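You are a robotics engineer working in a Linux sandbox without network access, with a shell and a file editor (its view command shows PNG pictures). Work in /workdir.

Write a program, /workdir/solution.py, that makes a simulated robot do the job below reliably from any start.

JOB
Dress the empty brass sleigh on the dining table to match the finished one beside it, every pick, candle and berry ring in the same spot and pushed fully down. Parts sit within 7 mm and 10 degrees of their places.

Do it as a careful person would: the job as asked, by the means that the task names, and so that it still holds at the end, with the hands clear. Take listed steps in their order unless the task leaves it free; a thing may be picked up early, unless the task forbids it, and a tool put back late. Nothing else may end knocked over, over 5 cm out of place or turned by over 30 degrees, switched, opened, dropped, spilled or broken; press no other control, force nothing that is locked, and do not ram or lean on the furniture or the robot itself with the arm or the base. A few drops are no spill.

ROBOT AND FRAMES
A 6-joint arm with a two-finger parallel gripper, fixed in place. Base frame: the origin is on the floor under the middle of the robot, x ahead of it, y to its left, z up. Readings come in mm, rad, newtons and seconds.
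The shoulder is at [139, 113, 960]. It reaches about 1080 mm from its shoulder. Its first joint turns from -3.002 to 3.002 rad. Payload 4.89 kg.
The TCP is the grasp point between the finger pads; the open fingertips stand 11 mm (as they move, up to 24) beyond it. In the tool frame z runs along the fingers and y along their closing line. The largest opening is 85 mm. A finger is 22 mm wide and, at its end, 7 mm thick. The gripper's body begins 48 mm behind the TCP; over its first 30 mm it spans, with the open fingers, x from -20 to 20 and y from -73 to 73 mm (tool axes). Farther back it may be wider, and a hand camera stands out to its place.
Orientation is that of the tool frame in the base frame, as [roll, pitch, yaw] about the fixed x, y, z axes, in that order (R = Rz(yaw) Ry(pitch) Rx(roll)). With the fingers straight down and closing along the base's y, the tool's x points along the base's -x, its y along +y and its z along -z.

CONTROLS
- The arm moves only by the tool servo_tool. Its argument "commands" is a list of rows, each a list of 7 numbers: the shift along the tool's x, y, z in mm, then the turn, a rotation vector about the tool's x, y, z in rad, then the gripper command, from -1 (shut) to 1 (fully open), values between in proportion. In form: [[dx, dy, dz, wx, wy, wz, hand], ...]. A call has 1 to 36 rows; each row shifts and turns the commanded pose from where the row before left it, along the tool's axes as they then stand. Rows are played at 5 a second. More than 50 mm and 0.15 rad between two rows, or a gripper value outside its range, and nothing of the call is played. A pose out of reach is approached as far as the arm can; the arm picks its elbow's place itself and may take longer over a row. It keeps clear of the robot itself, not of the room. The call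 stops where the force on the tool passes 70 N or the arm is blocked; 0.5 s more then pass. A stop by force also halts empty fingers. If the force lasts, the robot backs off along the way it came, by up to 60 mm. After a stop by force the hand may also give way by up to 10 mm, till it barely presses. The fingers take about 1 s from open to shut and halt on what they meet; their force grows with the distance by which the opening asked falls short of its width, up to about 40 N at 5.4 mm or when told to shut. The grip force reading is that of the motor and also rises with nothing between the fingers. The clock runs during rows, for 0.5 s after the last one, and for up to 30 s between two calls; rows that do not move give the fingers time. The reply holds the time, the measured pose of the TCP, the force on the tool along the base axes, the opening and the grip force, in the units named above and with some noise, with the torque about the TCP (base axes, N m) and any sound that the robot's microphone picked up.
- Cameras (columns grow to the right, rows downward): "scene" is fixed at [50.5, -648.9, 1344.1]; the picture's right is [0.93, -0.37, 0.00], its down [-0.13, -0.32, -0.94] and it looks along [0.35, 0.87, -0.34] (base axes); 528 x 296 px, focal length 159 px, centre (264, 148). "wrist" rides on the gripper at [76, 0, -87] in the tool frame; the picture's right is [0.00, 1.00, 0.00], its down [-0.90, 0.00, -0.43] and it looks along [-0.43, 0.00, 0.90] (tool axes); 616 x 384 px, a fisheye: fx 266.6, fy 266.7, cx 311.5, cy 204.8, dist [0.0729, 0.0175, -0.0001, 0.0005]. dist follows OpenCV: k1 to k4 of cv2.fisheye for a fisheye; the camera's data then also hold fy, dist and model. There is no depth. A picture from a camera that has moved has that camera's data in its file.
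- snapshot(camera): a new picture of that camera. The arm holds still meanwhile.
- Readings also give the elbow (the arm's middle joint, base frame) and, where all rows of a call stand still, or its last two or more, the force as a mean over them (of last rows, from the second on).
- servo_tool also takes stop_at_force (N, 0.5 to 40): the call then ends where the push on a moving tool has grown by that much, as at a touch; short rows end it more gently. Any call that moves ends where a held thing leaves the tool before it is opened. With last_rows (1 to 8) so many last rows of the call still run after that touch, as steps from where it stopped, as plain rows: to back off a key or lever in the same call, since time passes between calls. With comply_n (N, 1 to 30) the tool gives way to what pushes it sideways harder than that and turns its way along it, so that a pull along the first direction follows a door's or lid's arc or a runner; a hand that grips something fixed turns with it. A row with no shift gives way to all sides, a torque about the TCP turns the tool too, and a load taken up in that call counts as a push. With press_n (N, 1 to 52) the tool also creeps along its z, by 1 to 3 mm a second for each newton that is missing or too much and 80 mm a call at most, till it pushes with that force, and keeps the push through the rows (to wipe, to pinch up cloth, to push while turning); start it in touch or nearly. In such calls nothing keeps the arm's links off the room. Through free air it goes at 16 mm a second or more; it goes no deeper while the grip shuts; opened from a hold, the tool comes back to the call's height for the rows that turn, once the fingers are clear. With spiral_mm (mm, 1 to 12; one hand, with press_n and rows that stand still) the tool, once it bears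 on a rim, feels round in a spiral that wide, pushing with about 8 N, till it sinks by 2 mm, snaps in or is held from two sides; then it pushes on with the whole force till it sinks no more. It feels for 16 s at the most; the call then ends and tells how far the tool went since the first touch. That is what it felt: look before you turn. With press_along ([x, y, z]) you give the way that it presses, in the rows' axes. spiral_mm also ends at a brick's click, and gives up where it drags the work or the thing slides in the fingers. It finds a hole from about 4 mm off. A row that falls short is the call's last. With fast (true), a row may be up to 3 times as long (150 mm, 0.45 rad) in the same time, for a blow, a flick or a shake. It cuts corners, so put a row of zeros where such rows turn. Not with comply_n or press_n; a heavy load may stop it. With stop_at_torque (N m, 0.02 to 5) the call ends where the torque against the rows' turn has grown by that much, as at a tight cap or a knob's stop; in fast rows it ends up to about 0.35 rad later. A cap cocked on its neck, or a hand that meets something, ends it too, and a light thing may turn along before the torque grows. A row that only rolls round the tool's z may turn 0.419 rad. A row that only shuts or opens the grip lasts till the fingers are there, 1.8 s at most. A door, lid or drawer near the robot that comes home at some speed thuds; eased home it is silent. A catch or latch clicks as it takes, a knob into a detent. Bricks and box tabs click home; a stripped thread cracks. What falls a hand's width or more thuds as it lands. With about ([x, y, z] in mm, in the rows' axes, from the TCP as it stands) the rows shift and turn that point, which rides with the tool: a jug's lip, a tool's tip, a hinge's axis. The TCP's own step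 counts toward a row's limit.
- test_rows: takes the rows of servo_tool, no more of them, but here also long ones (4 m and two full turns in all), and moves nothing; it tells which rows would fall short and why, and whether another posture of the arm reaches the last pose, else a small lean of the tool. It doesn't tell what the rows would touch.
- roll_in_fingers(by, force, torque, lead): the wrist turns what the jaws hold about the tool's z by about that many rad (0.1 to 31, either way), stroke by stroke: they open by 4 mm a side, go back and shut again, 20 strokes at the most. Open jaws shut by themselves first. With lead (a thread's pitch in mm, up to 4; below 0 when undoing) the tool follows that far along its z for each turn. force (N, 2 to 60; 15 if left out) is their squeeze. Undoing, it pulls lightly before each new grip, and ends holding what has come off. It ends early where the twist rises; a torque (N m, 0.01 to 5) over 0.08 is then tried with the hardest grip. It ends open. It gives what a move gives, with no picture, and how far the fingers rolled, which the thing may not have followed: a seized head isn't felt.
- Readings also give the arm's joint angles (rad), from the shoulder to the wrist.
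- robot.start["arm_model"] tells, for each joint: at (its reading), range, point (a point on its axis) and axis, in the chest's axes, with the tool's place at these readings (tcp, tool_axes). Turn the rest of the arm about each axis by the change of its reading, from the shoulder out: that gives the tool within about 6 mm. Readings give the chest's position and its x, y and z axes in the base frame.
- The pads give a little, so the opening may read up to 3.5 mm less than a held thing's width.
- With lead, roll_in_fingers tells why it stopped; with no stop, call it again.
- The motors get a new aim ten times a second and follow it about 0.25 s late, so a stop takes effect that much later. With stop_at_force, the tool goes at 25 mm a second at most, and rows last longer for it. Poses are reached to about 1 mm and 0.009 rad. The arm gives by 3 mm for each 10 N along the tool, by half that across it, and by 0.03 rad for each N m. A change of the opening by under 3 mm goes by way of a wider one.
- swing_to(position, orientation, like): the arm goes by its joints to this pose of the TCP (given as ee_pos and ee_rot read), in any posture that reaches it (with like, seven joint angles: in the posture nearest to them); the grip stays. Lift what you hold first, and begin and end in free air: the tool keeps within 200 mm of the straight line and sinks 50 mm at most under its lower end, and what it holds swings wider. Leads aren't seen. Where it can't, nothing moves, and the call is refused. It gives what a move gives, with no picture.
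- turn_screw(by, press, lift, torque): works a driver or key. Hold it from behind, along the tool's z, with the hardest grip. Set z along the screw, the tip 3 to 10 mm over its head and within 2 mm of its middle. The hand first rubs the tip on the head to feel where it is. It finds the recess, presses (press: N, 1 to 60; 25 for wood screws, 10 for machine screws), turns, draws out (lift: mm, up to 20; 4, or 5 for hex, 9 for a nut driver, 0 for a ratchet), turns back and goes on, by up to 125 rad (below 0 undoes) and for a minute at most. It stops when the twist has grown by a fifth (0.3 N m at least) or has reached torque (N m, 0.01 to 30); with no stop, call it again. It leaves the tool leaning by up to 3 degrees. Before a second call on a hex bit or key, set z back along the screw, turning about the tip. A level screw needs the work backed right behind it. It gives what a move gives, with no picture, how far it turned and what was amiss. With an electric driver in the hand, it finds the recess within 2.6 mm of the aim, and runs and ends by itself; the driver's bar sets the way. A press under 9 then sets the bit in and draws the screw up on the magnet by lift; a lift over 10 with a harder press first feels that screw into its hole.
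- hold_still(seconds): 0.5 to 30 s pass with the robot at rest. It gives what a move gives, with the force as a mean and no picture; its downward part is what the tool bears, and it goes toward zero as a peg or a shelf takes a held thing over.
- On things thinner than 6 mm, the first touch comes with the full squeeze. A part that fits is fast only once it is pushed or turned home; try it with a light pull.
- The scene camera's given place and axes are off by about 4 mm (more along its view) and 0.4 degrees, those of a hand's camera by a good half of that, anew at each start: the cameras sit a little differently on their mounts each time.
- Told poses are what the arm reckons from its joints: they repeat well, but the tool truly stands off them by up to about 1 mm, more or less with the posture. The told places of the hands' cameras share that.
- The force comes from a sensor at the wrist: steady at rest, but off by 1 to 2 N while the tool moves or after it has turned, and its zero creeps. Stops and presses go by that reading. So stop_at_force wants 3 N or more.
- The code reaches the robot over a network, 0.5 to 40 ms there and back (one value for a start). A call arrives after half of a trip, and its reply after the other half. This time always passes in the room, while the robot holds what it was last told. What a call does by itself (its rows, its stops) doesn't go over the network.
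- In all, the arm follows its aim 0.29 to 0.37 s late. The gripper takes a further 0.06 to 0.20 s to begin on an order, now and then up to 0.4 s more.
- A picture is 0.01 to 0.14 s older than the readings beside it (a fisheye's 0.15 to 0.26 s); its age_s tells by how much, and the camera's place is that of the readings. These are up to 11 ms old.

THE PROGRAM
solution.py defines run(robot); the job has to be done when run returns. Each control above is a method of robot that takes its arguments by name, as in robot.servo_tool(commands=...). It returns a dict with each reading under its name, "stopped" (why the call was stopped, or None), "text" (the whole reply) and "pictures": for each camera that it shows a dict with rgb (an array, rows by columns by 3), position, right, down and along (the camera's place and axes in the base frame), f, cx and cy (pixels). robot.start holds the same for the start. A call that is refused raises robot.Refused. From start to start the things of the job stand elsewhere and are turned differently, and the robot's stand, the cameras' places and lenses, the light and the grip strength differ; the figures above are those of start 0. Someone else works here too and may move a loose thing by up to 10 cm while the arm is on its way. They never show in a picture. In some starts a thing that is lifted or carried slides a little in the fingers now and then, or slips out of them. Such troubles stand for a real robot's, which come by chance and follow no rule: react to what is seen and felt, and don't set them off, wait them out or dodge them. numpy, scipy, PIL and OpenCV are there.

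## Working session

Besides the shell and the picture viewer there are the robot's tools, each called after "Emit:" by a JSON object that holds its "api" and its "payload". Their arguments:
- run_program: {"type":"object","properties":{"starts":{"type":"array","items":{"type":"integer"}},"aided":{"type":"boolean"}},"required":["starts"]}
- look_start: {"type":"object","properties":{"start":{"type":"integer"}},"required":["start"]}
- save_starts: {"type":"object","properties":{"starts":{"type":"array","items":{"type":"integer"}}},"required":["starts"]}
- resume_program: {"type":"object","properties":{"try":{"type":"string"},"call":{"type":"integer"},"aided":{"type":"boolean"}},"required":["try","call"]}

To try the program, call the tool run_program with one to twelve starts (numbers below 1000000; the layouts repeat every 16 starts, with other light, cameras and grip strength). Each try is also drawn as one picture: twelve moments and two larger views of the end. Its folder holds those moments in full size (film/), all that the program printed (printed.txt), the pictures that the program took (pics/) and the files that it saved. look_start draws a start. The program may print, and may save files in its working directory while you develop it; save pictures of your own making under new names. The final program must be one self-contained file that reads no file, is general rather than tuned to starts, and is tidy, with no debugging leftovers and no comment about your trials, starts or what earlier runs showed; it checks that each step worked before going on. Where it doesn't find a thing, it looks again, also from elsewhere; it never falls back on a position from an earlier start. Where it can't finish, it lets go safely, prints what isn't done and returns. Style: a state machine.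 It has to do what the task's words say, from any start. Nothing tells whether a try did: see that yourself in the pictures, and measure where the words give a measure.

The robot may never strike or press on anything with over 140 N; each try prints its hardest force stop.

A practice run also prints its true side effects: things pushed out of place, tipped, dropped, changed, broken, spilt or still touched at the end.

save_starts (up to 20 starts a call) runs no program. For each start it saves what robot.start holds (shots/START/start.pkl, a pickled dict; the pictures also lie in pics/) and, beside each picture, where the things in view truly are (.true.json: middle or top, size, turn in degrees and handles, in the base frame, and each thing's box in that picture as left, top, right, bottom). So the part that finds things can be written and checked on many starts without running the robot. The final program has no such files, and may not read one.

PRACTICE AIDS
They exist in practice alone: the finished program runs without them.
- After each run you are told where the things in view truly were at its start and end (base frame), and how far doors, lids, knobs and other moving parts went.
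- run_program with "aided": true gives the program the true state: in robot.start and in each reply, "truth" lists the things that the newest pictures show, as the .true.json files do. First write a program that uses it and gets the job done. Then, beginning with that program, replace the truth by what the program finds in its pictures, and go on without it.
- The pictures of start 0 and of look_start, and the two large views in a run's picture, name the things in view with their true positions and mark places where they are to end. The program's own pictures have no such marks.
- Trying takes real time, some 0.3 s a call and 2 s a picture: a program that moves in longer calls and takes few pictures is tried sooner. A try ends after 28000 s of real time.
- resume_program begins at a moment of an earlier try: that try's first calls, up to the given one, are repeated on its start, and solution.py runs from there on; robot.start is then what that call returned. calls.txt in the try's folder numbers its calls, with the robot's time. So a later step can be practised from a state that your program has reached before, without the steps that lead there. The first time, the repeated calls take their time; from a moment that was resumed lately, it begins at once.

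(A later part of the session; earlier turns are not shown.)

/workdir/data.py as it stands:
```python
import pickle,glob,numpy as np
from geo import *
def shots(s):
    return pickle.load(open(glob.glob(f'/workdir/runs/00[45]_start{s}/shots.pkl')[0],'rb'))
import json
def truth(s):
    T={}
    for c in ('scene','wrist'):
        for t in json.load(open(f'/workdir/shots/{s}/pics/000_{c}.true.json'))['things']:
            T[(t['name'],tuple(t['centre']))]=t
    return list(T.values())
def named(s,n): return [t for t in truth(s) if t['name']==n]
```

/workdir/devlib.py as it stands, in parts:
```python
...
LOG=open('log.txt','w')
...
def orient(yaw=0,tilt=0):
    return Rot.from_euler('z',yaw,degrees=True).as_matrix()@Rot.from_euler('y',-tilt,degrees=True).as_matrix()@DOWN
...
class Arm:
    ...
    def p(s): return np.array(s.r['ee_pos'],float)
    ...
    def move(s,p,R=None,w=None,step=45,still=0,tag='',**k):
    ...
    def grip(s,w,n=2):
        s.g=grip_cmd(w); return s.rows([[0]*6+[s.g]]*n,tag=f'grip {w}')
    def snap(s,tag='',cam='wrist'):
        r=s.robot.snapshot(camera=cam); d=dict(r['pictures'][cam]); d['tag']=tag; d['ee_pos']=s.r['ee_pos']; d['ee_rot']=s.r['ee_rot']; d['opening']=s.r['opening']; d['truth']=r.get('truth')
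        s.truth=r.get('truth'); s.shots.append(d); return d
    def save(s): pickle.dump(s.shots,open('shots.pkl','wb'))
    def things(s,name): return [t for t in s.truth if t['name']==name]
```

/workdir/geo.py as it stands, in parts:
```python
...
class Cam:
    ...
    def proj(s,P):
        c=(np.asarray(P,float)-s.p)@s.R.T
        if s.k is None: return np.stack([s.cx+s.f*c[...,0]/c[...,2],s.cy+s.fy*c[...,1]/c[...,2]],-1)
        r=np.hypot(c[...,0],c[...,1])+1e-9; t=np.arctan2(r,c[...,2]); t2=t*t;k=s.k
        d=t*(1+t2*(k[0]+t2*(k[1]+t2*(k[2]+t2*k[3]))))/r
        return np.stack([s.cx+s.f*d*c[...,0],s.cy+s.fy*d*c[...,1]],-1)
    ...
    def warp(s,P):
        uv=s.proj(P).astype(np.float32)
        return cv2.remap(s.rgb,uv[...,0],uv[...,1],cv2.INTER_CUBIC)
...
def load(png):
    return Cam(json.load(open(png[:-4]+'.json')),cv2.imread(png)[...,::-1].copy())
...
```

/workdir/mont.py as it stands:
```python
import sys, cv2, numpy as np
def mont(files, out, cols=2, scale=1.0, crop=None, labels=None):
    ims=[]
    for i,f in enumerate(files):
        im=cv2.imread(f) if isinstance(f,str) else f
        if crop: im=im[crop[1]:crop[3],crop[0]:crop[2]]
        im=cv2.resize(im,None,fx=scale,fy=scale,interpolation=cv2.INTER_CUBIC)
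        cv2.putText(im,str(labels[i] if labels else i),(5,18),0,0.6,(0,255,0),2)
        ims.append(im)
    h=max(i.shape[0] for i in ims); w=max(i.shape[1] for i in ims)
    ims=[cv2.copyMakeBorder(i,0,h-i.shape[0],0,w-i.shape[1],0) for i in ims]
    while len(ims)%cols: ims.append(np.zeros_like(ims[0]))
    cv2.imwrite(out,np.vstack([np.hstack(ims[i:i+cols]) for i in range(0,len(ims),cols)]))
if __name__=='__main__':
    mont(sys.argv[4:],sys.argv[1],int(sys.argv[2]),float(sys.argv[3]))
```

View /workdir/v/b.png

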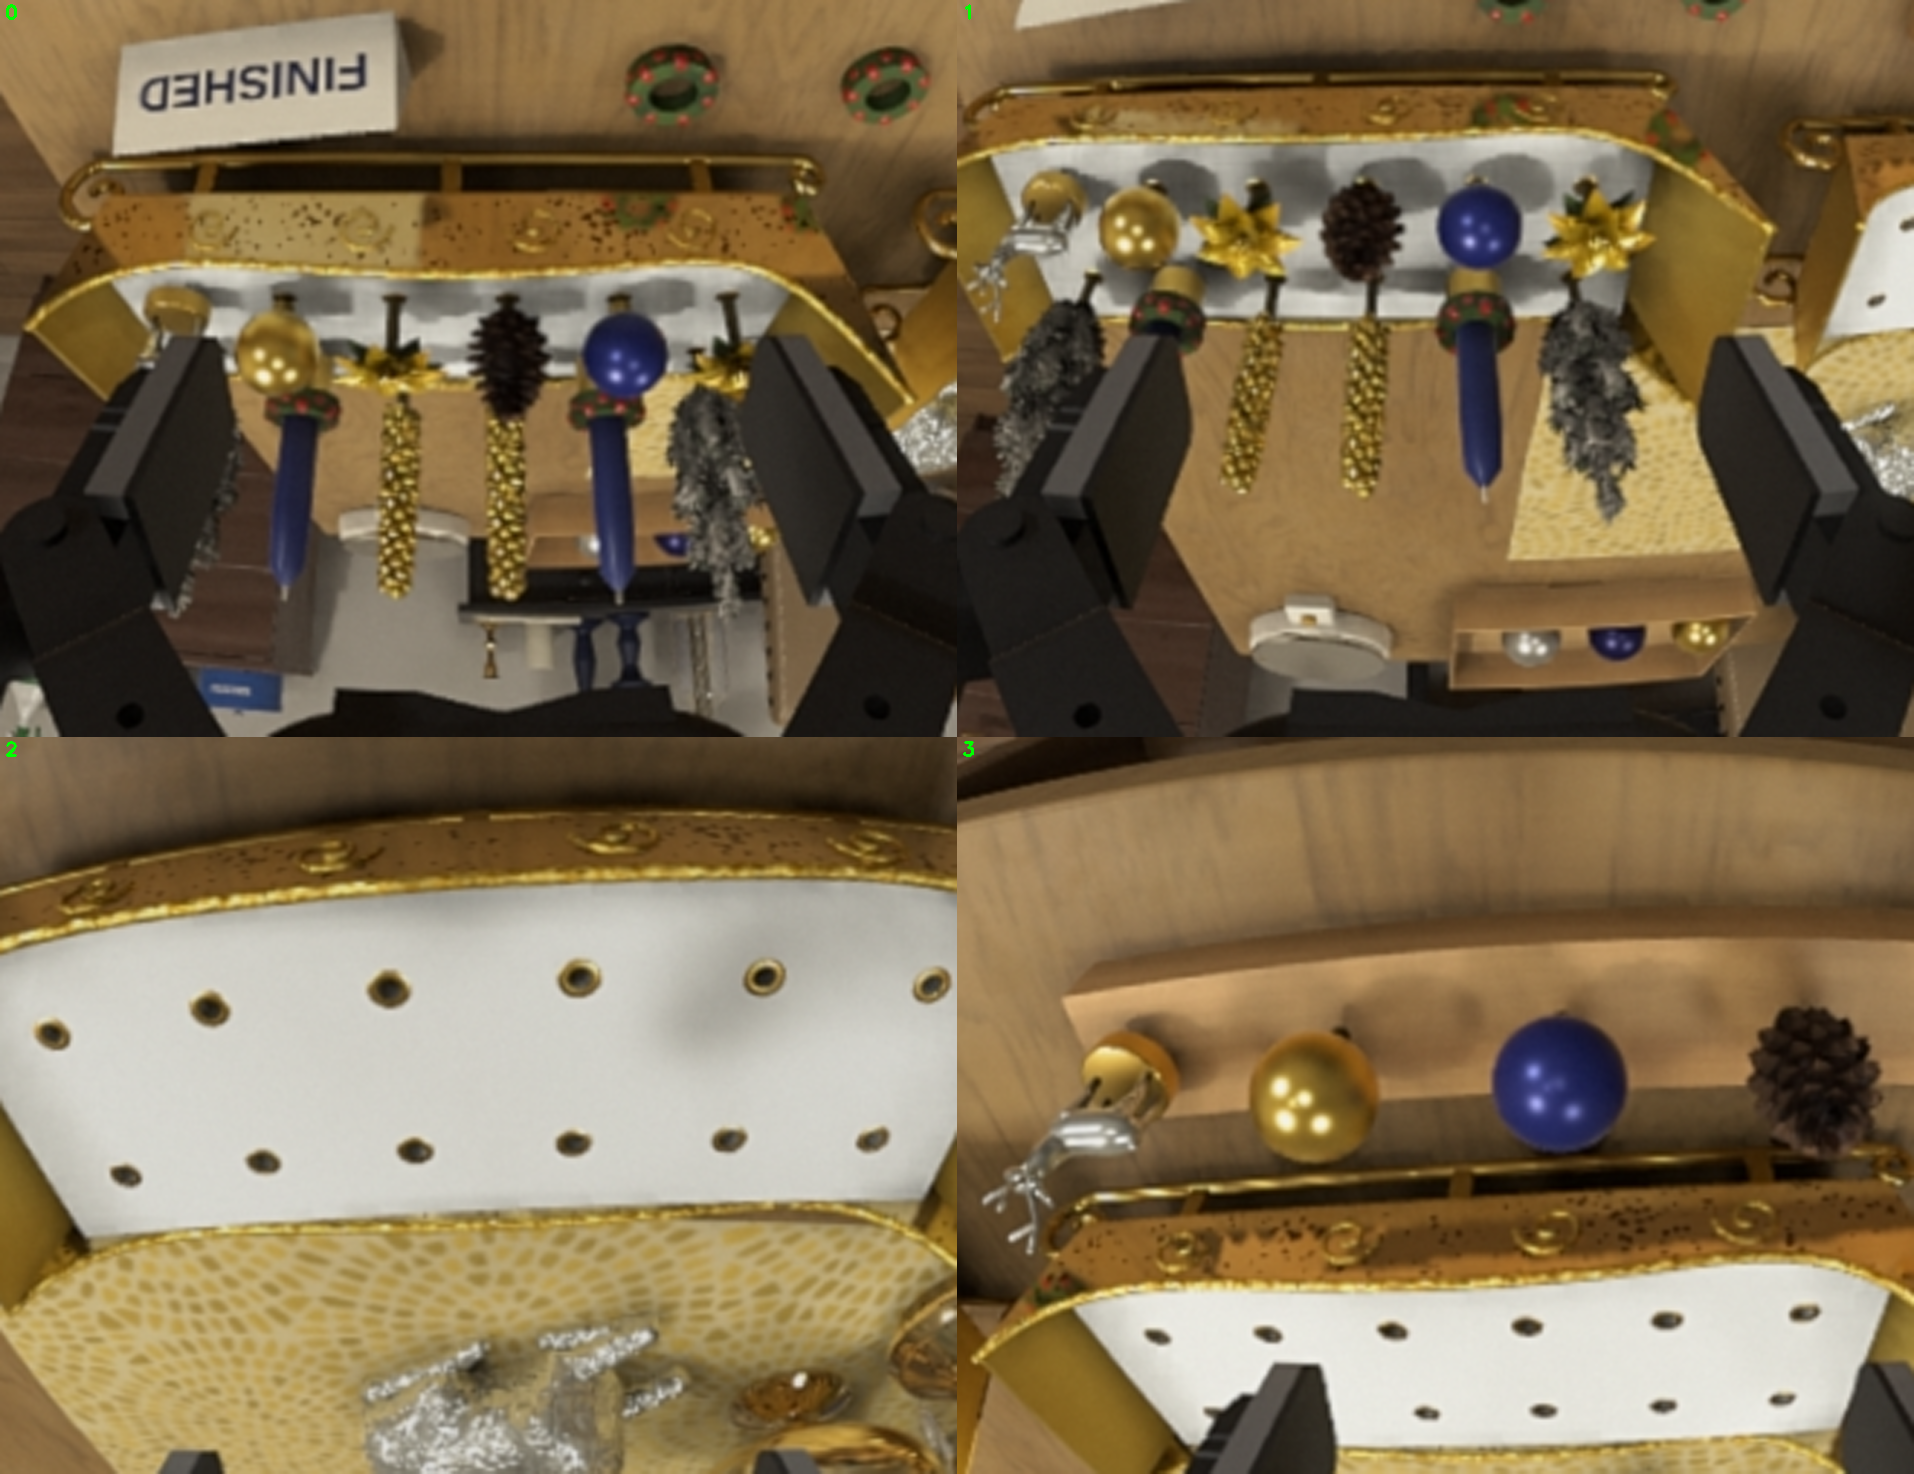

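```bash
cd /workdir; cat > ba.py <<'E'
from data import *
from scipy.optimize import least_squares
GRID=np.array([[a,b] for a in (-28,28) for b in (-120,-72,-24,24,72,120)],float)
def holes(x,y,z,yaw,sa=1,sb=1):
    c,s=np.cos(yaw),np.sin(yaw); G=GRID*[sa,sb]
    return np.c_[x+c*G[:,0]-s*G[:,1],y+s*G[:,0]+c*G[:,1],np.full(12,z)]
def dots(rgb):
    g=rgb[...,2].astype(np.float32)
    bg=cv2.morphologyEx(cv2.GaussianBlur(g,(0,0),1),cv2.MORPH_CLOSE,cv2.getStructuringElement(cv2.MORPH_ELLIPSE,(21,21)))
    d=1-g/np.maximum(bg,1)
    m=((bg>110)&(d>0.2)).astype(np.uint8)
    n,l,st,ce=cv2.connectedComponentsWithStats(m)
    out=[]
    for i in range(1,n):
        x,y,w,h,a=st[i]
        if not(5<=a<400) or x<3 or y<3: continue
        sl=np.s_[y-2:y+h+2,x-2:x+w+2]
        dd=d[sl]; wgt=np.clip(dd/dd.max()-0.15,0,0.5)*(cv2.dilate((l[sl]==i).astype(np.uint8),np.ones((3,3),np.uint8)))
        Y,X=np.mgrid[:dd.shape[0],:dd.shape[1]]
        out.append([x-2+(wgt*X).sum()/wgt.sum(),y-2+(wgt*Y).sum()/wgt.sum()])
    return np.array(out)
def fix(c,h):
    import copy; d=copy.copy(c); d.p=c.p+h[:3]@c.R; d.R=Rot.from_rotvec(h[3:6]).as_matrix()@c.R
    if len(h)>6: d.f=c.f*(1+h[6]); d.fy=c.fy*(1+h[6])
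    return d
def solve(cams,x0,nh=6,scale=False):
    D=[dots(c.rgb) for c in cams]
    x=np.r_[x0,np.zeros(nh),[1,1] if scale else []]
    for tol in (7,3,1.5):
        H=holes(*x[:4],*x[4+nh:]); M=[]
        for c,d in zip(cams,D):
            uv=fix(c,x[4:4+nh]).proj(H); e=np.linalg.norm(uv[:,None]-d[None],axis=2); j=e.argmin(1); ok=e.min(1)<tol
            M.append((np.where(ok)[0],d[j[ok]]))
        def res(x):
            H=holes(*x[:4],*x[4+nh:])
            return np.concatenate([(fix(c,x[4:4+nh]).proj(H[i])-d).ravel() for c,(i,d) in zip(cams,M)]+[x[4:7]/2*.3,x[7:10]/.004*.3])
        r=least_squares(res,x,loss='soft_l1',f_scale=.5,x_scale='jac'); x=r.x
    return x,r,M
if __name__=='__main__':
  np.set_printoptions(precision=3,suppress=True,linewidth=200)
  for s in range(16):
    t=named(s,'brass sleigh')[0]; yaw=np.radians((t['yaw']%180)-90)
    cams=[Cam(d) for d in shots(s)]; cams=[cams[i] for i in (0,1,2,6,7,8,9,10)]
    x,r,M=solve(cams,[*t['centre'][:2],825,yaw],7,True)
    print(s,x[:2]-t['centre'][:2],round(x[2],2),round(np.degrees(x[3]-yaw),2),x[4:7],np.degrees(x[7:10]),x[10:],round(r.fun.std(),2),sum(len(m[0]) for m in M))
E
python3 ba.py
```

```text
0 [-2.19   2.718] 827.23 0.34 [ 2.339  1.405 -3.548] [ 0.123  0.092 -0.118] [0.002 0.999 1.001] 0.27 86
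1 [-0.26   5.186] 825.12 -0.14 [-0.95   2.862 -8.124] [ 0.123 -0.077  0.046] [-0.003  0.996  1.002] 0.23 90
2 [-0.26   2.559] 826.42 -0.08 [-1.556  2.289 -4.89 ] [ 0.203 -0.142 -0.149] [-0.002  1.003  1.005] 0.31 85
3 [1.98  4.892] 826.99 0.53 [ 4.341  5.613 -5.242] [-0.028 -0.104 -0.078] [-0.002  0.999  1.003] 0.31 89
4 [1.712 1.286] 826.36 -0.34 [-2.112  4.42  -3.071] [ 0.062  0.107 -0.159] [-0.003  0.998  1.003] 0.31 91
5 [0.033 3.051] 826.33 0.32 [0.99  3.839 0.307] [ 0.068 -0.037 -0.041] [-0.001  0.996  1.001] 0.31 84
6 [1.317 4.281] 825.58 0.25 [-0.318 -0.5   -2.051] [ 0.189 -0.338 -0.164] [-0.002  1.     1.003] 0.23 91
7 [1.135 2.807] 824.5 0.37 [0.596 1.725 1.096] [ 0.055  0.313 -0.078] [-0.003  0.999  1.002] 0.16 90
8 [-0.092  3.005] 825.27 -0.25 [ 1.894  2.151 -1.323] [-0.293  0.003 -0.29 ] [-0.003  0.998  1.002] 0.3 84
9 [1.289 2.855] 825.84 0.05 [-2.831  3.298 -1.61 ] [0.076 0.097 0.01 ] [-0.003  1.     1.004] 0.32 86
10 [1.02  4.024] 825.2 0.27 [-0.49   0.965 -0.179] [ 0.052 -0.349 -0.164] [-0.004  0.998  1.002] 0.24 89
11 [1.252 3.246] 826.34 0.22 [ 3.155  1.772 -6.696] [-0.042 -0.076  0.104] [-0.001  0.999  1.002] 0.22 90
12 [-0.406  3.362] 823.56 0.1 [ 0.985 -0.962  5.494] [ 0.04   0.134 -0.217] [-0.003  0.997  1.001] 0.41 91
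13 [ 0.959 -0.944] 823.11 0.51 [ 3.011  1.252 -1.273] [ 0.066  0.093 -0.229] [-0.003  0.997  1.001] 0.24 89
14 [0.344 4.419] 824.3 -0.22 [ 0.617  3.71  -2.956] [0.255 0.1   0.066] [-0.003  0.997  1.002] 0.24 93
15 [0.484 5.813] 825.35 -0.29 [4.032 3.742 0.074] [-0.007  0.12   0.289] [-0.001  0.998  1.002] 0.22 91
```

```bash
cd /workdir; cat > t1.py <<'E'
from ba import *; from mont import *
s=9
t=named(s,'brass sleigh')[0]; yaw=np.radians((t['yaw']%180)-90)
cams=[Cam(d) for d in shots(s)]
x,r,M=solve([cams[i] for i in (0,1,2,6,7,8,9,10)],[*t['centre'][:2],825,yaw])
cams=[fix(c,x[4:]) for c in cams]
n=np.array([np.cos(x[3]),np.sin(x[3]),0]); l=np.array([-n[1],n[0],0]); o=np.array([x[0],x[1],0])
ims=[]
for i in (1,6,8,7):
    Z,B=np.meshgrid(np.arange(900,750,-.25),np.arange(-200,200,.25),indexing='ij')
    im=cams[i].warp(o-57*n+B[...,None]*l+Z[...,None]*np.array([0,0,1]))[...,::-1].copy()
    for b in range(-200,200,20): cv2.line(im,((b+200)*4,0),((b+200)*4,600),(0,255,0),1); cv2.putText(im,str(b),((b+200)*4,595),0,.45,(0,0,255),1)
    for z in range(760,900,20): cv2.line(im,(0,(900-z)*4),(1600,(900-z)*4),(0,255,0),1); cv2.putText(im,str(z),(0,(900-z)*4),0,.45,(0,0,255),1)
    ims.append(im[:480])
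mont(ims[:3],'v/a.png',1,1)
E
python3 t1.py
```

```text
(no output)
```

View /workdir/v/a.png

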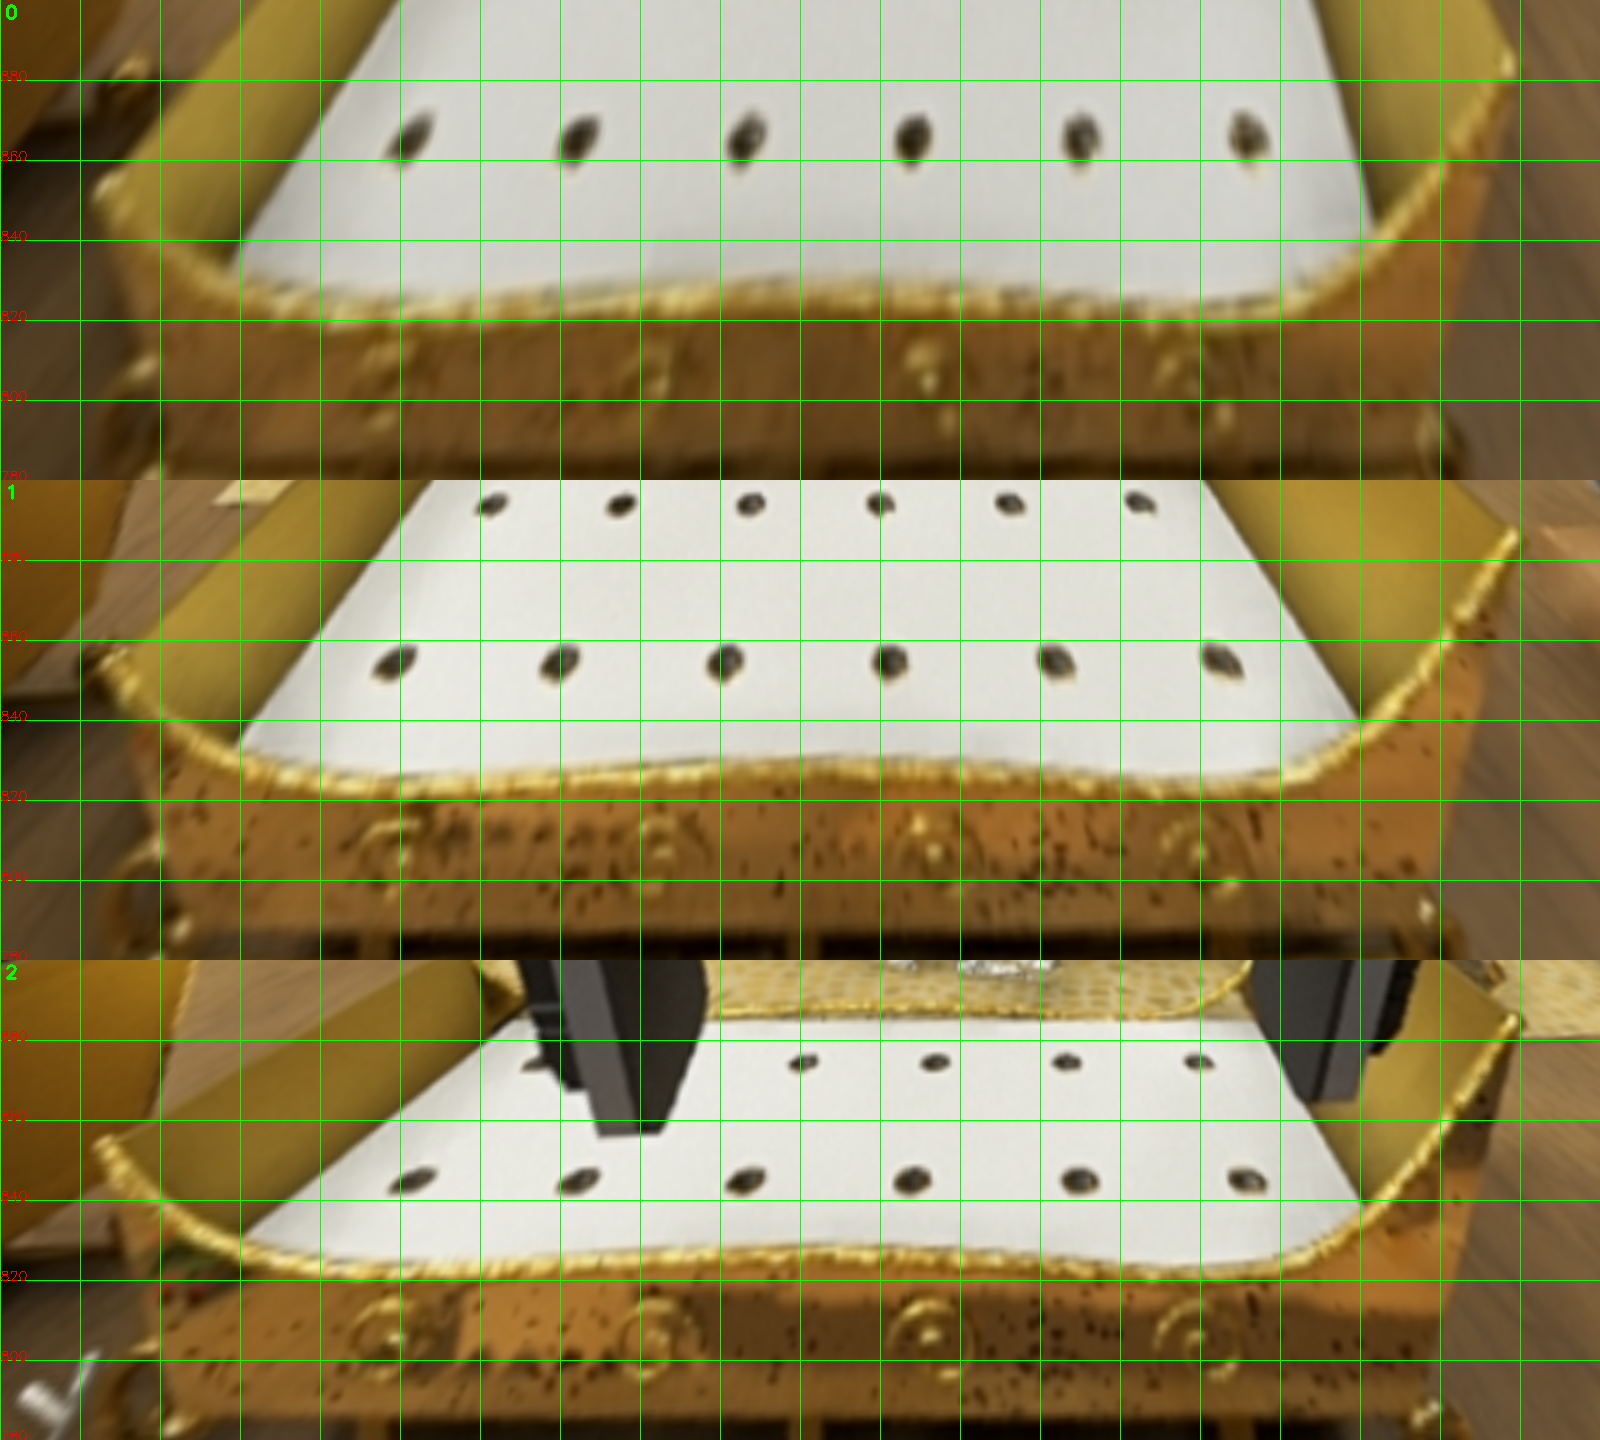

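```bash
cd /workdir; cat > mk.sh <<'E'
#!/bin/bash
# dev build: geo + ba + devlib + experiment
( cat geo.py; sed -n '2,/^if __name__/p' ba.py | sed '$d'; cat devlib.py; cat $1 ) > solution.py
E
chmod +x mk.sh
cat > expbase.py <<'E'
Z=np.array([0,0,1.])
def calibrate(a):
    a.move([a.p[0],a.p[1],1150]); a.move([600,-200,1120],orient(0,10)); a.move([640,-250,1080],orient(0,15),still=1); a.snap('global')
    T=a.truth; t=a.things('brass sleigh')[0]; c=np.array([*t['centre'][:2],825.]); yaw=(t['yaw']%180)-90
    cams=[]
    for yw,tl,d in ((0,0,210),(-60,5,210),(-30,35,220),(0,35,190),(0,35,280),(30,25,230),(60,5,220),(0,10,300)):
        R=orient(yaw+yw,tl); look=R@np.array([-0.2,0,0.98])
        a.move(c-d*look-R@np.array([76,0,-87.]),R,still=2); cams.append(Cam(a.snap('cal')))
    x,r,M=solve(cams,[*c,np.radians(yaw)])
    print('cal',np.round(x,4).tolist(),r.fun.std(),[len(m[0]) for m in M],file=LOG)
    return T,x
E
cat > exp1.py <<'E'
def run(robot):
    a=Arm(robot); T,x=calibrate(a); H=holes(*x[:4]); yaw=np.degrees(x[3])
    #name, index, hole, grip height of TCP, pre-open, tilt
    plan=[('snowy fir pick',0,11,140,60,30),('berry spike',0,9,135,40,30),('candle cup',0,10,52,45,30),('ball pick',0,4,54,50,30),('cone pick',0,3,60,50,30),('poinsettia pick',0,5,64,60,30),('reindeer pick',0,0,70,60,30)]
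    for name,i,h,gh,w,tl in plan:
        t=[t for t in T if t['name']==name][i]; tip=np.array([*t['centre'][:2],t['foot_top_z'][0]])
        R=orient(t['yaw']+90,tl); g=tip+gh*Z
        a.move([a.p[0],a.p[1],1030]); a.move([g[0],g[1],1030],R,w=w); a.move(g+60*Z,R,still=2); a.snap(name+' above')
        a.move(g,R,step=20,still=2,stop_at_force=8); a.snap(name+' at')
        a.grip(0,4); a.snap(name+' gripped')
        a.move(a.p+12*Z,still=3,tag='lift'); a.move(g+50*Z,R,still=3); a.snap(name+' lifted')
        a.move([g[0],g[1],1030],R)
        R=orient(yaw,tl); p=H[h]+gh*Z
        a.move([p[0],p[1],1030],R); a.move(p+15*Z,R,still=2); a.move(p+4*Z,R,still=3); a.snap(name+' hover')
        for k in range(9):
            r=a.move(p-(3*k+1)*Z,R,still=3,stop_at_force=15,tag='insert')
            if r['stopped'] or r['wrist_force'][2]>14: break
        a.snap(name+' in')
        a.grip(w,3); a.move(a.p+60*Z,still=2); a.snap(name+' done')
        print(name,H[h],[q for q in a.truth if q['name']==name],file=LOG)
        a.save()
E
cat expbase.py exp1.py > e.py; ./mk.sh e.py; python3 -c "import solution"
```

```text
(no output)
```

Emit:
{"api": "run_program", "payload": {"starts": [9], "aided": true}}

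```text
start 9: the program ran to its end; ended at 227 s after 189 calls; force stops 0; side effects: sl cone on the floor; picture: runs/006_start9/film.png
truly, at the start (base frame, mm): brass sleigh middle [799.0, -346.0, 822.0], turned -86.0 degrees; poinsettia pick middle [653.0, 75.0, 797.0], turned -85.0 degrees; poinsettia pick middle [660.0, -5.0, 797.0], turned -85.0 degrees; berry spike middle [726.0, 115.0, 835.0], turned -85.0 degrees; berry spike middle [739.0, -34.0, 835.0], turned -85.0 degrees; snowy fir pick middle [801.0, 122.0, 842.0], turned -85.0 degrees; short taper middle [732.0, 41.0, 819.0], turned -85.0 degrees; short taper middle [806.0, 48.0, 819.0], turned -85.0 degrees; snowy fir pick middle [814.0, -27.0, 842.0], turned -85.0 degrees; candle cup middle [662.0, -109.0, 790.0], turned -87.0 degrees; candle cup middle [666.0, -176.0, 790.0], turned -87.0 degrees; cone pick middle [669.0, -243.0, 804.0], turned -87.0 degrees; ball pick middle [672.0, -309.0, 800.0], turned -87.0 degrees; ball pick middle [676.0, -376.0, 800.0], turned -87.0 degrees; reindeer pick middle [679.0, -445.0, 813.0], turned -87.0 degrees; berry ring middle [682.0, -577.0, 765.0], turned -83.0 degrees
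truly, at the end (base frame, mm): brass sleigh middle [801.0, -350.0, 822.0], turned -86.0 degrees; poinsettia pick middle [765.0, -259.0, 836.0], turned -50.0 degrees; berry spike middle [829.0, -324.0, 868.0], turned -131.0 degrees; snowy fir pick middle [917.0, -229.0, 798.0], turned -98.0 degrees; short taper middle [806.0, 48.0, 819.0], turned -85.0 degrees; snowy fir pick middle [812.0, -25.0, 841.0], turned -86.0 degrees; candle cup middle [824.0, -274.0, 822.0], turned -87.0 degrees; candle cup middle [666.0, -176.0, 790.0], turned -87.0 degrees; ball pick middle [792.0, -289.0, 835.0], turned -117.0 degrees; ball pick middle [676.0, -377.0, 800.0], turned -87.0 degrees; reindeer pick middle [780.0, -470.0, 846.0], turned -84.0 degrees; berry ring middle [682.0, -577.0, 765.0], turned -83.0 degrees; berry ring middle [686.0, -670.0, 765.0], turned -77.0 degrees; pick rail middle [671.0, -277.0, 772.0], turned -87.0 degrees; finished centerpiece middle [786.0, -760.0, 856.0], turned -89.0 degrees; deer figurine middle [1064.0, -324.0, 845.0], turned 118.0 degrees
```

```bash
cd /workdir; cat > sh.py <<'E'
import sys,pickle
from mont import *
S=pickle.load(open(sys.argv[1]+'/shots.pkl','rb'))
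idx=eval(sys.argv[2]); crop=eval(sys.argv[5]) if len(sys.argv)>5 else None
mont([S[i]['rgb'][::-1,::-1,::-1].copy() for i in idx],'v/a.png',int(sys.argv[3]),float(sys.argv[4]),crop=crop,labels=[f"{i} {S[i]['tag']}" for i in idx])
E
python3 sh.py runs/006_start9 "range(9,58)" 7 1.15 "(190,0,430,290)"; grep -E '^(cal|lift|insert|grip|[a-z]+ [a-z]+ )' runs/006_start9/log.txt | sed -E 's/rot \[[^]]*\] //' | cut -c1-230 | head -90
```

```text
cal [798.9771, -342.4914, 823.3574, 0.0748, -2.6107, -0.5221, -0.6534, 0.0046, 0.0011, 0.003] 0.33301305902064476 [12, 11, 12, 12, 12, 12, 11, 12]
grip 0 t 33.2 p [801.3, 121.7, 903.4] F [0.1, 0.6, -0.1] T [-0.08, 0.06, -0.07] open 30.4 37.7  ['mean force: [0.15, 0.35, -0.3]']
lift ->[801.3, 121.7, 915.4] t 34.7 p [801.4, 121.8, 915.6] F [0.2, 0.4, -1.0] T [-0.04, -0.02, -0.05] open 30.4 38.3  ['mean force: [0.09, 0.21, -1.13]']
insert ->[817.9, -220.7, 962.4] t 43.8 p [818.5, -221.4, 961.9] F [-0.1, -0.4, -0.7] T [0.05, -0.03, 0.05] open 30.4 37.7  ['mean force: [0.02, -0.02, -0.46]']
insert ->[817.9, -220.7, 959.4] t 45.2 p [817.8, -220.6, 960.3] F [0.2, 0.1, 0.5] T [0.01, -0.02, -0.02] open 30.4 38.0  ['mean force: [0.23, 0.06, 0.47]']
insert ->[817.9, -220.7, 956.4] t 46.7 p [817.5, -221.1, 960.2] F [-0.3, 0.1, 6.8] T [-0.01, 0.02, -0.02] open 30.4 37.9  ['mean force: [-0.4, -0.11, 6.86]']
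insert ->[817.9, -220.7, 953.4] t 48.2 p [818.5, -221.0, 960.1] F [0.0, 0.8, 18.7] T [0.03, 0.01, -0.02] open 30.4 38.0  ['mean force: [-0.13, 0.79, 18.57]']
grip 60 t 50.5 p [818.6, -221.1, 959.5] F [-0.1, 0.0, 0.0] T [-0.01, -0.03, 0.0] open 60.1 0.0  ['mean force: [-0.09, 0.03, 0.38]']
snowy fir pick [ 817.9315912  -220.73452317  823.35742197] [{'name': 'snowy fir pick', 'centre': [916.0, -227.0, 798.0], 'size': [40.0, 40.0, 153.0], 'yaw': -99.0, 'tilt': 115, 'foot_top_z': [744.0, 851.0]}, {'name': 'snowy fir pi
grip 0 t 62.0 p [725.6, 115.0, 899.5] F [-0.3, 0.1, 0.3] T [-0.04, -0.02, 0.01] open 18.1 37.8  ['mean force: [-0.1, 0.3, 0.0]']
lift ->[725.6, 115.0, 911.5] t 63.5 p [725.6, 115.1, 911.6] F [-0.1, 0.1, -1.0] T [-0.05, -0.12, -0.01] open 18.1 37.6  ['mean force: [0.1, 0.1, -1.04]']
insert ->[825.1, -316.5, 957.4] t 73.1 p [824.9, -316.8, 957.2] F [0.0, -0.2, -0.7] T [0.01, -0.05, 0.02] open 17.6 38.1  ['mean force: [-0.11, -0.21, -0.65]']
insert ->[825.1, -316.5, 954.4] t 74.5 p [824.9, -316.3, 956.3] F [0.1, 1.3, 4.1] T [0.11, 0.08, -0.04] open 17.6 38.2  ['mean force: [0.08, 0.9, 3.95]']
insert ->[825.1, -316.5, 951.4] t 76.0 p [825.3, -316.2, 956.2] F [-0.5, 1.2, 12.1] T [0.2, -0.02, 0.01] open 17.6 38.2  ['mean force: [-0.41, 1.43, 12.12]']
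insert ->[825.1, -316.5, 948.4] t 77.5 p [825.3, -316.9, 955.9] F [-0.3, 0.6, 24.1] T [0.09, -0.02, -0.01] open 18.1 38.1  ['mean force: [-0.23, 0.82, 23.92]']
grip 40 t 80.0 p [825.7, -317.4, 956.1] F [-0.2, 0.1, 0.2] T [0.0, -0.02, -0.01] open 40.3 0.0  ['mean force: [-0.2, 0.16, -0.12]']
berry spike [ 825.10533053 -316.4661139   823.35742197] [{'name': 'berry spike', 'centre': [824.0, -318.0, 868.0], 'size': [18.0, 18.0, 140.0], 'yaw': -136.0, 'tilt': 0, 'foot_top_z': [798.0, 938.0]}, {'name': 'berry spike', 'cent
grip 0 t 91.5 p [661.7, -109.0, 818.3] F [-0.2, 0.4, 0.2] T [-0.02, -0.07, -0.03] open 26.9 38.2  ['mean force: [-0.12, 0.4, 0.12]']
lift ->[661.7, -109.0, 830.3] t 93.0 p [661.8, -108.8, 830.3] F [-0.2, 0.1, -1.4] T [-0.01, -0.11, -0.04] open 26.9 37.5  ['mean force: [-0.28, -0.02, -1.23]']
insert ->[821.5, -268.6, 874.4] t 102.5 p [821.8, -268.6, 874.3] F [0.0, -0.5, 0.0] T [0.07, 0.04, 0.03] open 26.9 37.9  ['mean force: [0.13, -0.2, 0.03]']
insert ->[821.5, -268.6, 871.4] t 103.9 p [821.0, -269.1, 871.7] F [0.1, -1.1, 0.3] T [-0.05, 0.0, -0.01] open 26.9 37.8  ['mean force: [-0.03, -1.21, -0.2]']
insert ->[821.5, -268.6, 868.4] t 105.4 p [821.2, -269.1, 868.9] F [-1.9, -2.0, 0.8] T [-0.07, 0.07, 0.01] open 26.9 38.1  ['mean force: [-1.69, -2.06, 0.96]']
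insert ->[821.5, -268.6, 865.4] t 106.8 p [821.1, -268.8, 865.5] F [-3.7, -2.8, 0.8] T [-0.22, 0.11, -0.04] open 26.9 37.7  ['mean force: [-3.41, -2.73, 0.96]']
insert ->[821.5, -268.6, 862.4] t 108.3 p [821.3, -268.7, 862.9] F [-4.3, -3.5, 2.1] T [-0.14, 0.14, 0.0] open 26.9 38.0  ['mean force: [-4.53, -3.45, 2.39]']
insert ->[821.5, -268.6, 859.4] t 109.7 p [821.3, -269.0, 859.3] F [-3.7, -3.4, 2.9] T [-0.22, 0.21, -0.04] open 26.9 38.0  ['mean force: [-4.19, -3.45, 2.84]']
insert ->[821.5, -268.6, 856.4] t 111.2 p [821.1, -268.8, 856.6] F [-5.1, -4.0, 2.9] T [-0.23, 0.18, -0.05] open 26.9 37.8  ['mean force: [-5.14, -3.97, 2.93]']
insert ->[821.5, -268.6, 853.4] t 112.6 p [821.2, -269.0, 853.4] F [-6.3, -4.7, 3.8] T [-0.29, 0.08, -0.03] open 26.9 37.9  ['mean force: [-6.27, -4.34, 3.86]']
insert ->[821.5, -268.6, 850.4] t 114.0 p [822.0, -268.4, 851.0] F [-5.6, -4.0, 3.5] T [-0.26, 0.13, -0.06] open 26.9 37.8  ['mean force: [-5.54, -4.13, 4.03]']
grip 45 t 116.1 p [821.8, -266.8, 850.4] F [-1.3, 2.9, -1.1] T [0.0, -0.1, -0.05] open 45.1 0.1  ['mean force: [-1.13, 2.85, -1.0]']
candle cup [ 821.51846087 -268.60031853  823.35742197] [{'name': 'candle cup', 'centre': [824.0, -274.0, 822.0], 'size': [27.0, 27.0, 49.0], 'yaw': -87.0, 'tilt': 0, 'foot_top_z': [798.0, 847.0]}, {'name': 'candle cup', 'centre': 
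grip 0 t 127.7 p [671.9, -308.8, 820.1] F [-0.1, -0.3, 1.4] T [0.01, 0.07, 0.01] open 35.7 37.5  ['mean force: [-0.2, -0.09, 0.9]']
lift ->[671.9, -308.8, 832.1] t 129.1 p [672.0, -308.8, 831.7] F [-0.3, 0.6, -0.7] T [-0.08, -0.06, -0.05] open 35.7 38.0  ['mean force: [-0.31, 0.19, -0.48]']
insert ->[765.7, -272.8, 876.4] t 138.1 p [765.1, -273.0, 875.9] F [0.5, 0.7, 0.8] T [-0.08, 0.04, -0.02] open 35.7 37.9  ['mean force: [0.1, 0.19, 0.53]']
insert ->[765.7, -272.8, 873.4] t 139.5 p [765.4, -272.7, 875.9] F [-0.7, -0.1, 4.3] T [-0.11, 0.04, -0.05] open 35.7 37.6  ['mean force: [-0.69, -0.69, 4.32]']
insert ->[765.7, -272.8, 870.4] t 141.0 p [766.3, -272.7, 876.1] F [0.0, 1.2, 15.0] T [0.06, -0.01, 0.01] open 35.7 38.1  ['mean force: [-0.64, 1.25, 14.91]']
grip 50 t 143.0 p [766.2, -272.6, 876.2] F [-0.2, 0.4, -0.4] T [-0.06, -0.06, -0.03] open 50.4 0.0  ['mean force: [-0.29, 0.26, -0.28]']
ball pick [ 765.67503294 -272.78499981  823.35742197] [{'name': 'ball pick', 'centre': [775.0, -290.0, 848.0], 'size': [36.0, 36.0, 68.0], 'yaw': -82.0, 'tilt': 28, 'foot_top_z': [807.0, 889.0]}, {'name': 'ball pick', 'centre': [6
grip 0 t 154.4 p [668.7, -242.9, 826.2] F [0.2, 0.0, 0.4] T [0.02, 0.04, 0.02] open 34.9 37.8  ['mean force: [-0.01, 0.13, 0.36]']
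lift ->[668.7, -242.9, 838.2] t 155.8 p [668.3, -243.1, 838.0] F [-0.2, -0.5, -1.0] T [0.07, -0.1, 0.01] open 34.9 37.5  ['mean force: [-0.33, -0.15, -0.85]']
insert ->[769.3, -320.7, 882.4] t 164.5 p [769.3, -321.2, 882.8] F [-0.1, -0.4, -0.2] T [0.04, -0.01, 0.04] open 34.9 37.4  ['mean force: [-0.28, -0.13, 0.11]']
insert ->[769.3, -320.7, 879.4] t 165.9 p [769.2, -321.0, 882.4] F [-0.2, 0.0, 6.0] T [0.02, 0.03, 0.02] open 34.9 37.2  ['mean force: [-0.04, -0.64, 4.97]']
insert ->[769.3, -320.7, 876.4] t 167.4 p [769.4, -320.5, 882.3] F [-0.1, -0.4, 15.4] T [-0.03, -0.02, -0.01] open 34.9 37.8  ['mean force: [-0.37, -0.44, 15.3]']
grip 50 t 169.5 p [769.8, -321.0, 882.2] F [0.0, -0.4, -0.3] T [0.07, -0.03, 0.02] open 50.0 0.0  ['mean force: [0.08, -0.07, 0.03]', 'heard: thud']
cone pick [ 769.26190261 -320.65079518  823.35742197] [{'name': 'cone pick', 'centre': [458.0, -361.0, 18.0], 'size': [35.0, 35.0, 77.0], 'yaw': 44.0, 'tilt': 90, 'foot_top_z': [-3.0, 38.0]}]
grip 0 t 182.3 p [653.1, 74.7, 829.1] F [-0.1, -0.4, -0.2] T [0.06, -0.03, 0.03] open 44.7 36.3  ['mean force: [-0.22, -0.3, 0.01]']
lift ->[653.1, 74.7, 841.1] t 183.7 p [653.2, 74.8, 840.7] F [-0.6, -0.9, -1.1] T [0.12, -0.16, 0.08] open 44.7 37.4  ['mean force: [-0.41, -0.74, -1.0]']
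insert ->[762.1, -224.9, 886.4] t 193.4 p [761.9, -224.9, 886.8] F [-0.1, 0.6, 0.2] T [-0.06, 0.0, -0.04] open 44.7 37.2  ['mean force: [0.22, 0.47, 0.06]']
insert ->[762.1, -224.9, 883.4] t 194.8 p [762.8, -225.2, 885.9] F [-0.3, 0.6, 5.3] T [0.01, -0.02, -0.01] open 44.7 37.3  ['mean force: [-0.4, 0.62, 5.25]']
insert ->[762.1, -224.9, 880.4] t 196.3 p [762.2, -225.1, 885.9] F [-0.5, 0.9, 15.2] T [0.08, 0.16, 0.0] open 44.7 37.0  ['mean force: [-0.77, 0.83, 14.95]']
grip 60 t 198.4 p [762.1, -225.1, 886.0] F [0.2, -0.4, 0.4] T [0.07, 0.07, 0.03] open 60.1 0.0  ['mean force: [0.04, -0.17, 0.37]']
poinsettia pick [ 762.08816328 -224.91920444  823.35742197] [{'name': 'poinsettia pick', 'centre': [765.0, -259.0, 836.0], 'size': [45.0, 45.0, 64.0], 'yaw': -50.0, 'tilt': 67, 'foot_top_z': [795.0, 877.0]}, {'name': 'poinsettia p
grip 0 t 210.2 p [679.2, -445.0, 836.4] F [-0.4, 1.7, 0.3] T [0.06, -0.01, 0.0] open 34.9 38.1  ['mean force: [-0.24, 1.14, 0.05]']
lift ->[679.2, -445.0, 848.4] t 211.7 p [679.1, -444.9, 847.6] F [0.0, 0.4, -1.2] T [-0.03, -0.07, -0.02] open 34.9 37.6  ['mean force: [-0.02, 0.18, -1.25]']
insert ->[780.0, -464.2, 892.4] t 220.5 p [779.7, -464.5, 892.5] F [-0.1, 0.6, -0.4] T [-0.07, -0.04, -0.04] open 34.9 38.0  ['mean force: [-0.28, 0.45, -0.21]']
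insert ->[780.0, -464.2, 889.4] t 221.9 p [780.0, -464.2, 892.2] F [-0.9, -0.7, 4.7] T [0.02, 0.09, 0.02] open 34.9 37.5  ['mean force: [-1.06, -0.8, 4.45]']
insert ->[780.0, -464.2, 886.4] t 223.4 p [780.0, -464.6, 892.1] F [-2.2, 1.1, 14.6] T [0.04, 0.04, -0.04] open 34.9 37.7  ['mean force: [-1.62, 1.51, 14.2]']
grip 60 t 225.9 p [779.9, -464.6, 891.3] F [-0.3, 0.0, -0.2] T [0.01, -0.05, -0.01] open 60.5 0.1  ['mean force: [-0.19, 0.17, 0.75]']
reindeer pick [ 780.0225116  -464.24818127  823.35742197] [{'name': 'reindeer pick', 'centre': [780.0, -470.0, 846.0], 'size': [35.0, 30.0, 95.0], 'yaw': -84.0, 'tilt': 1, 'foot_top_z': [798.0, 893.0]}]
```

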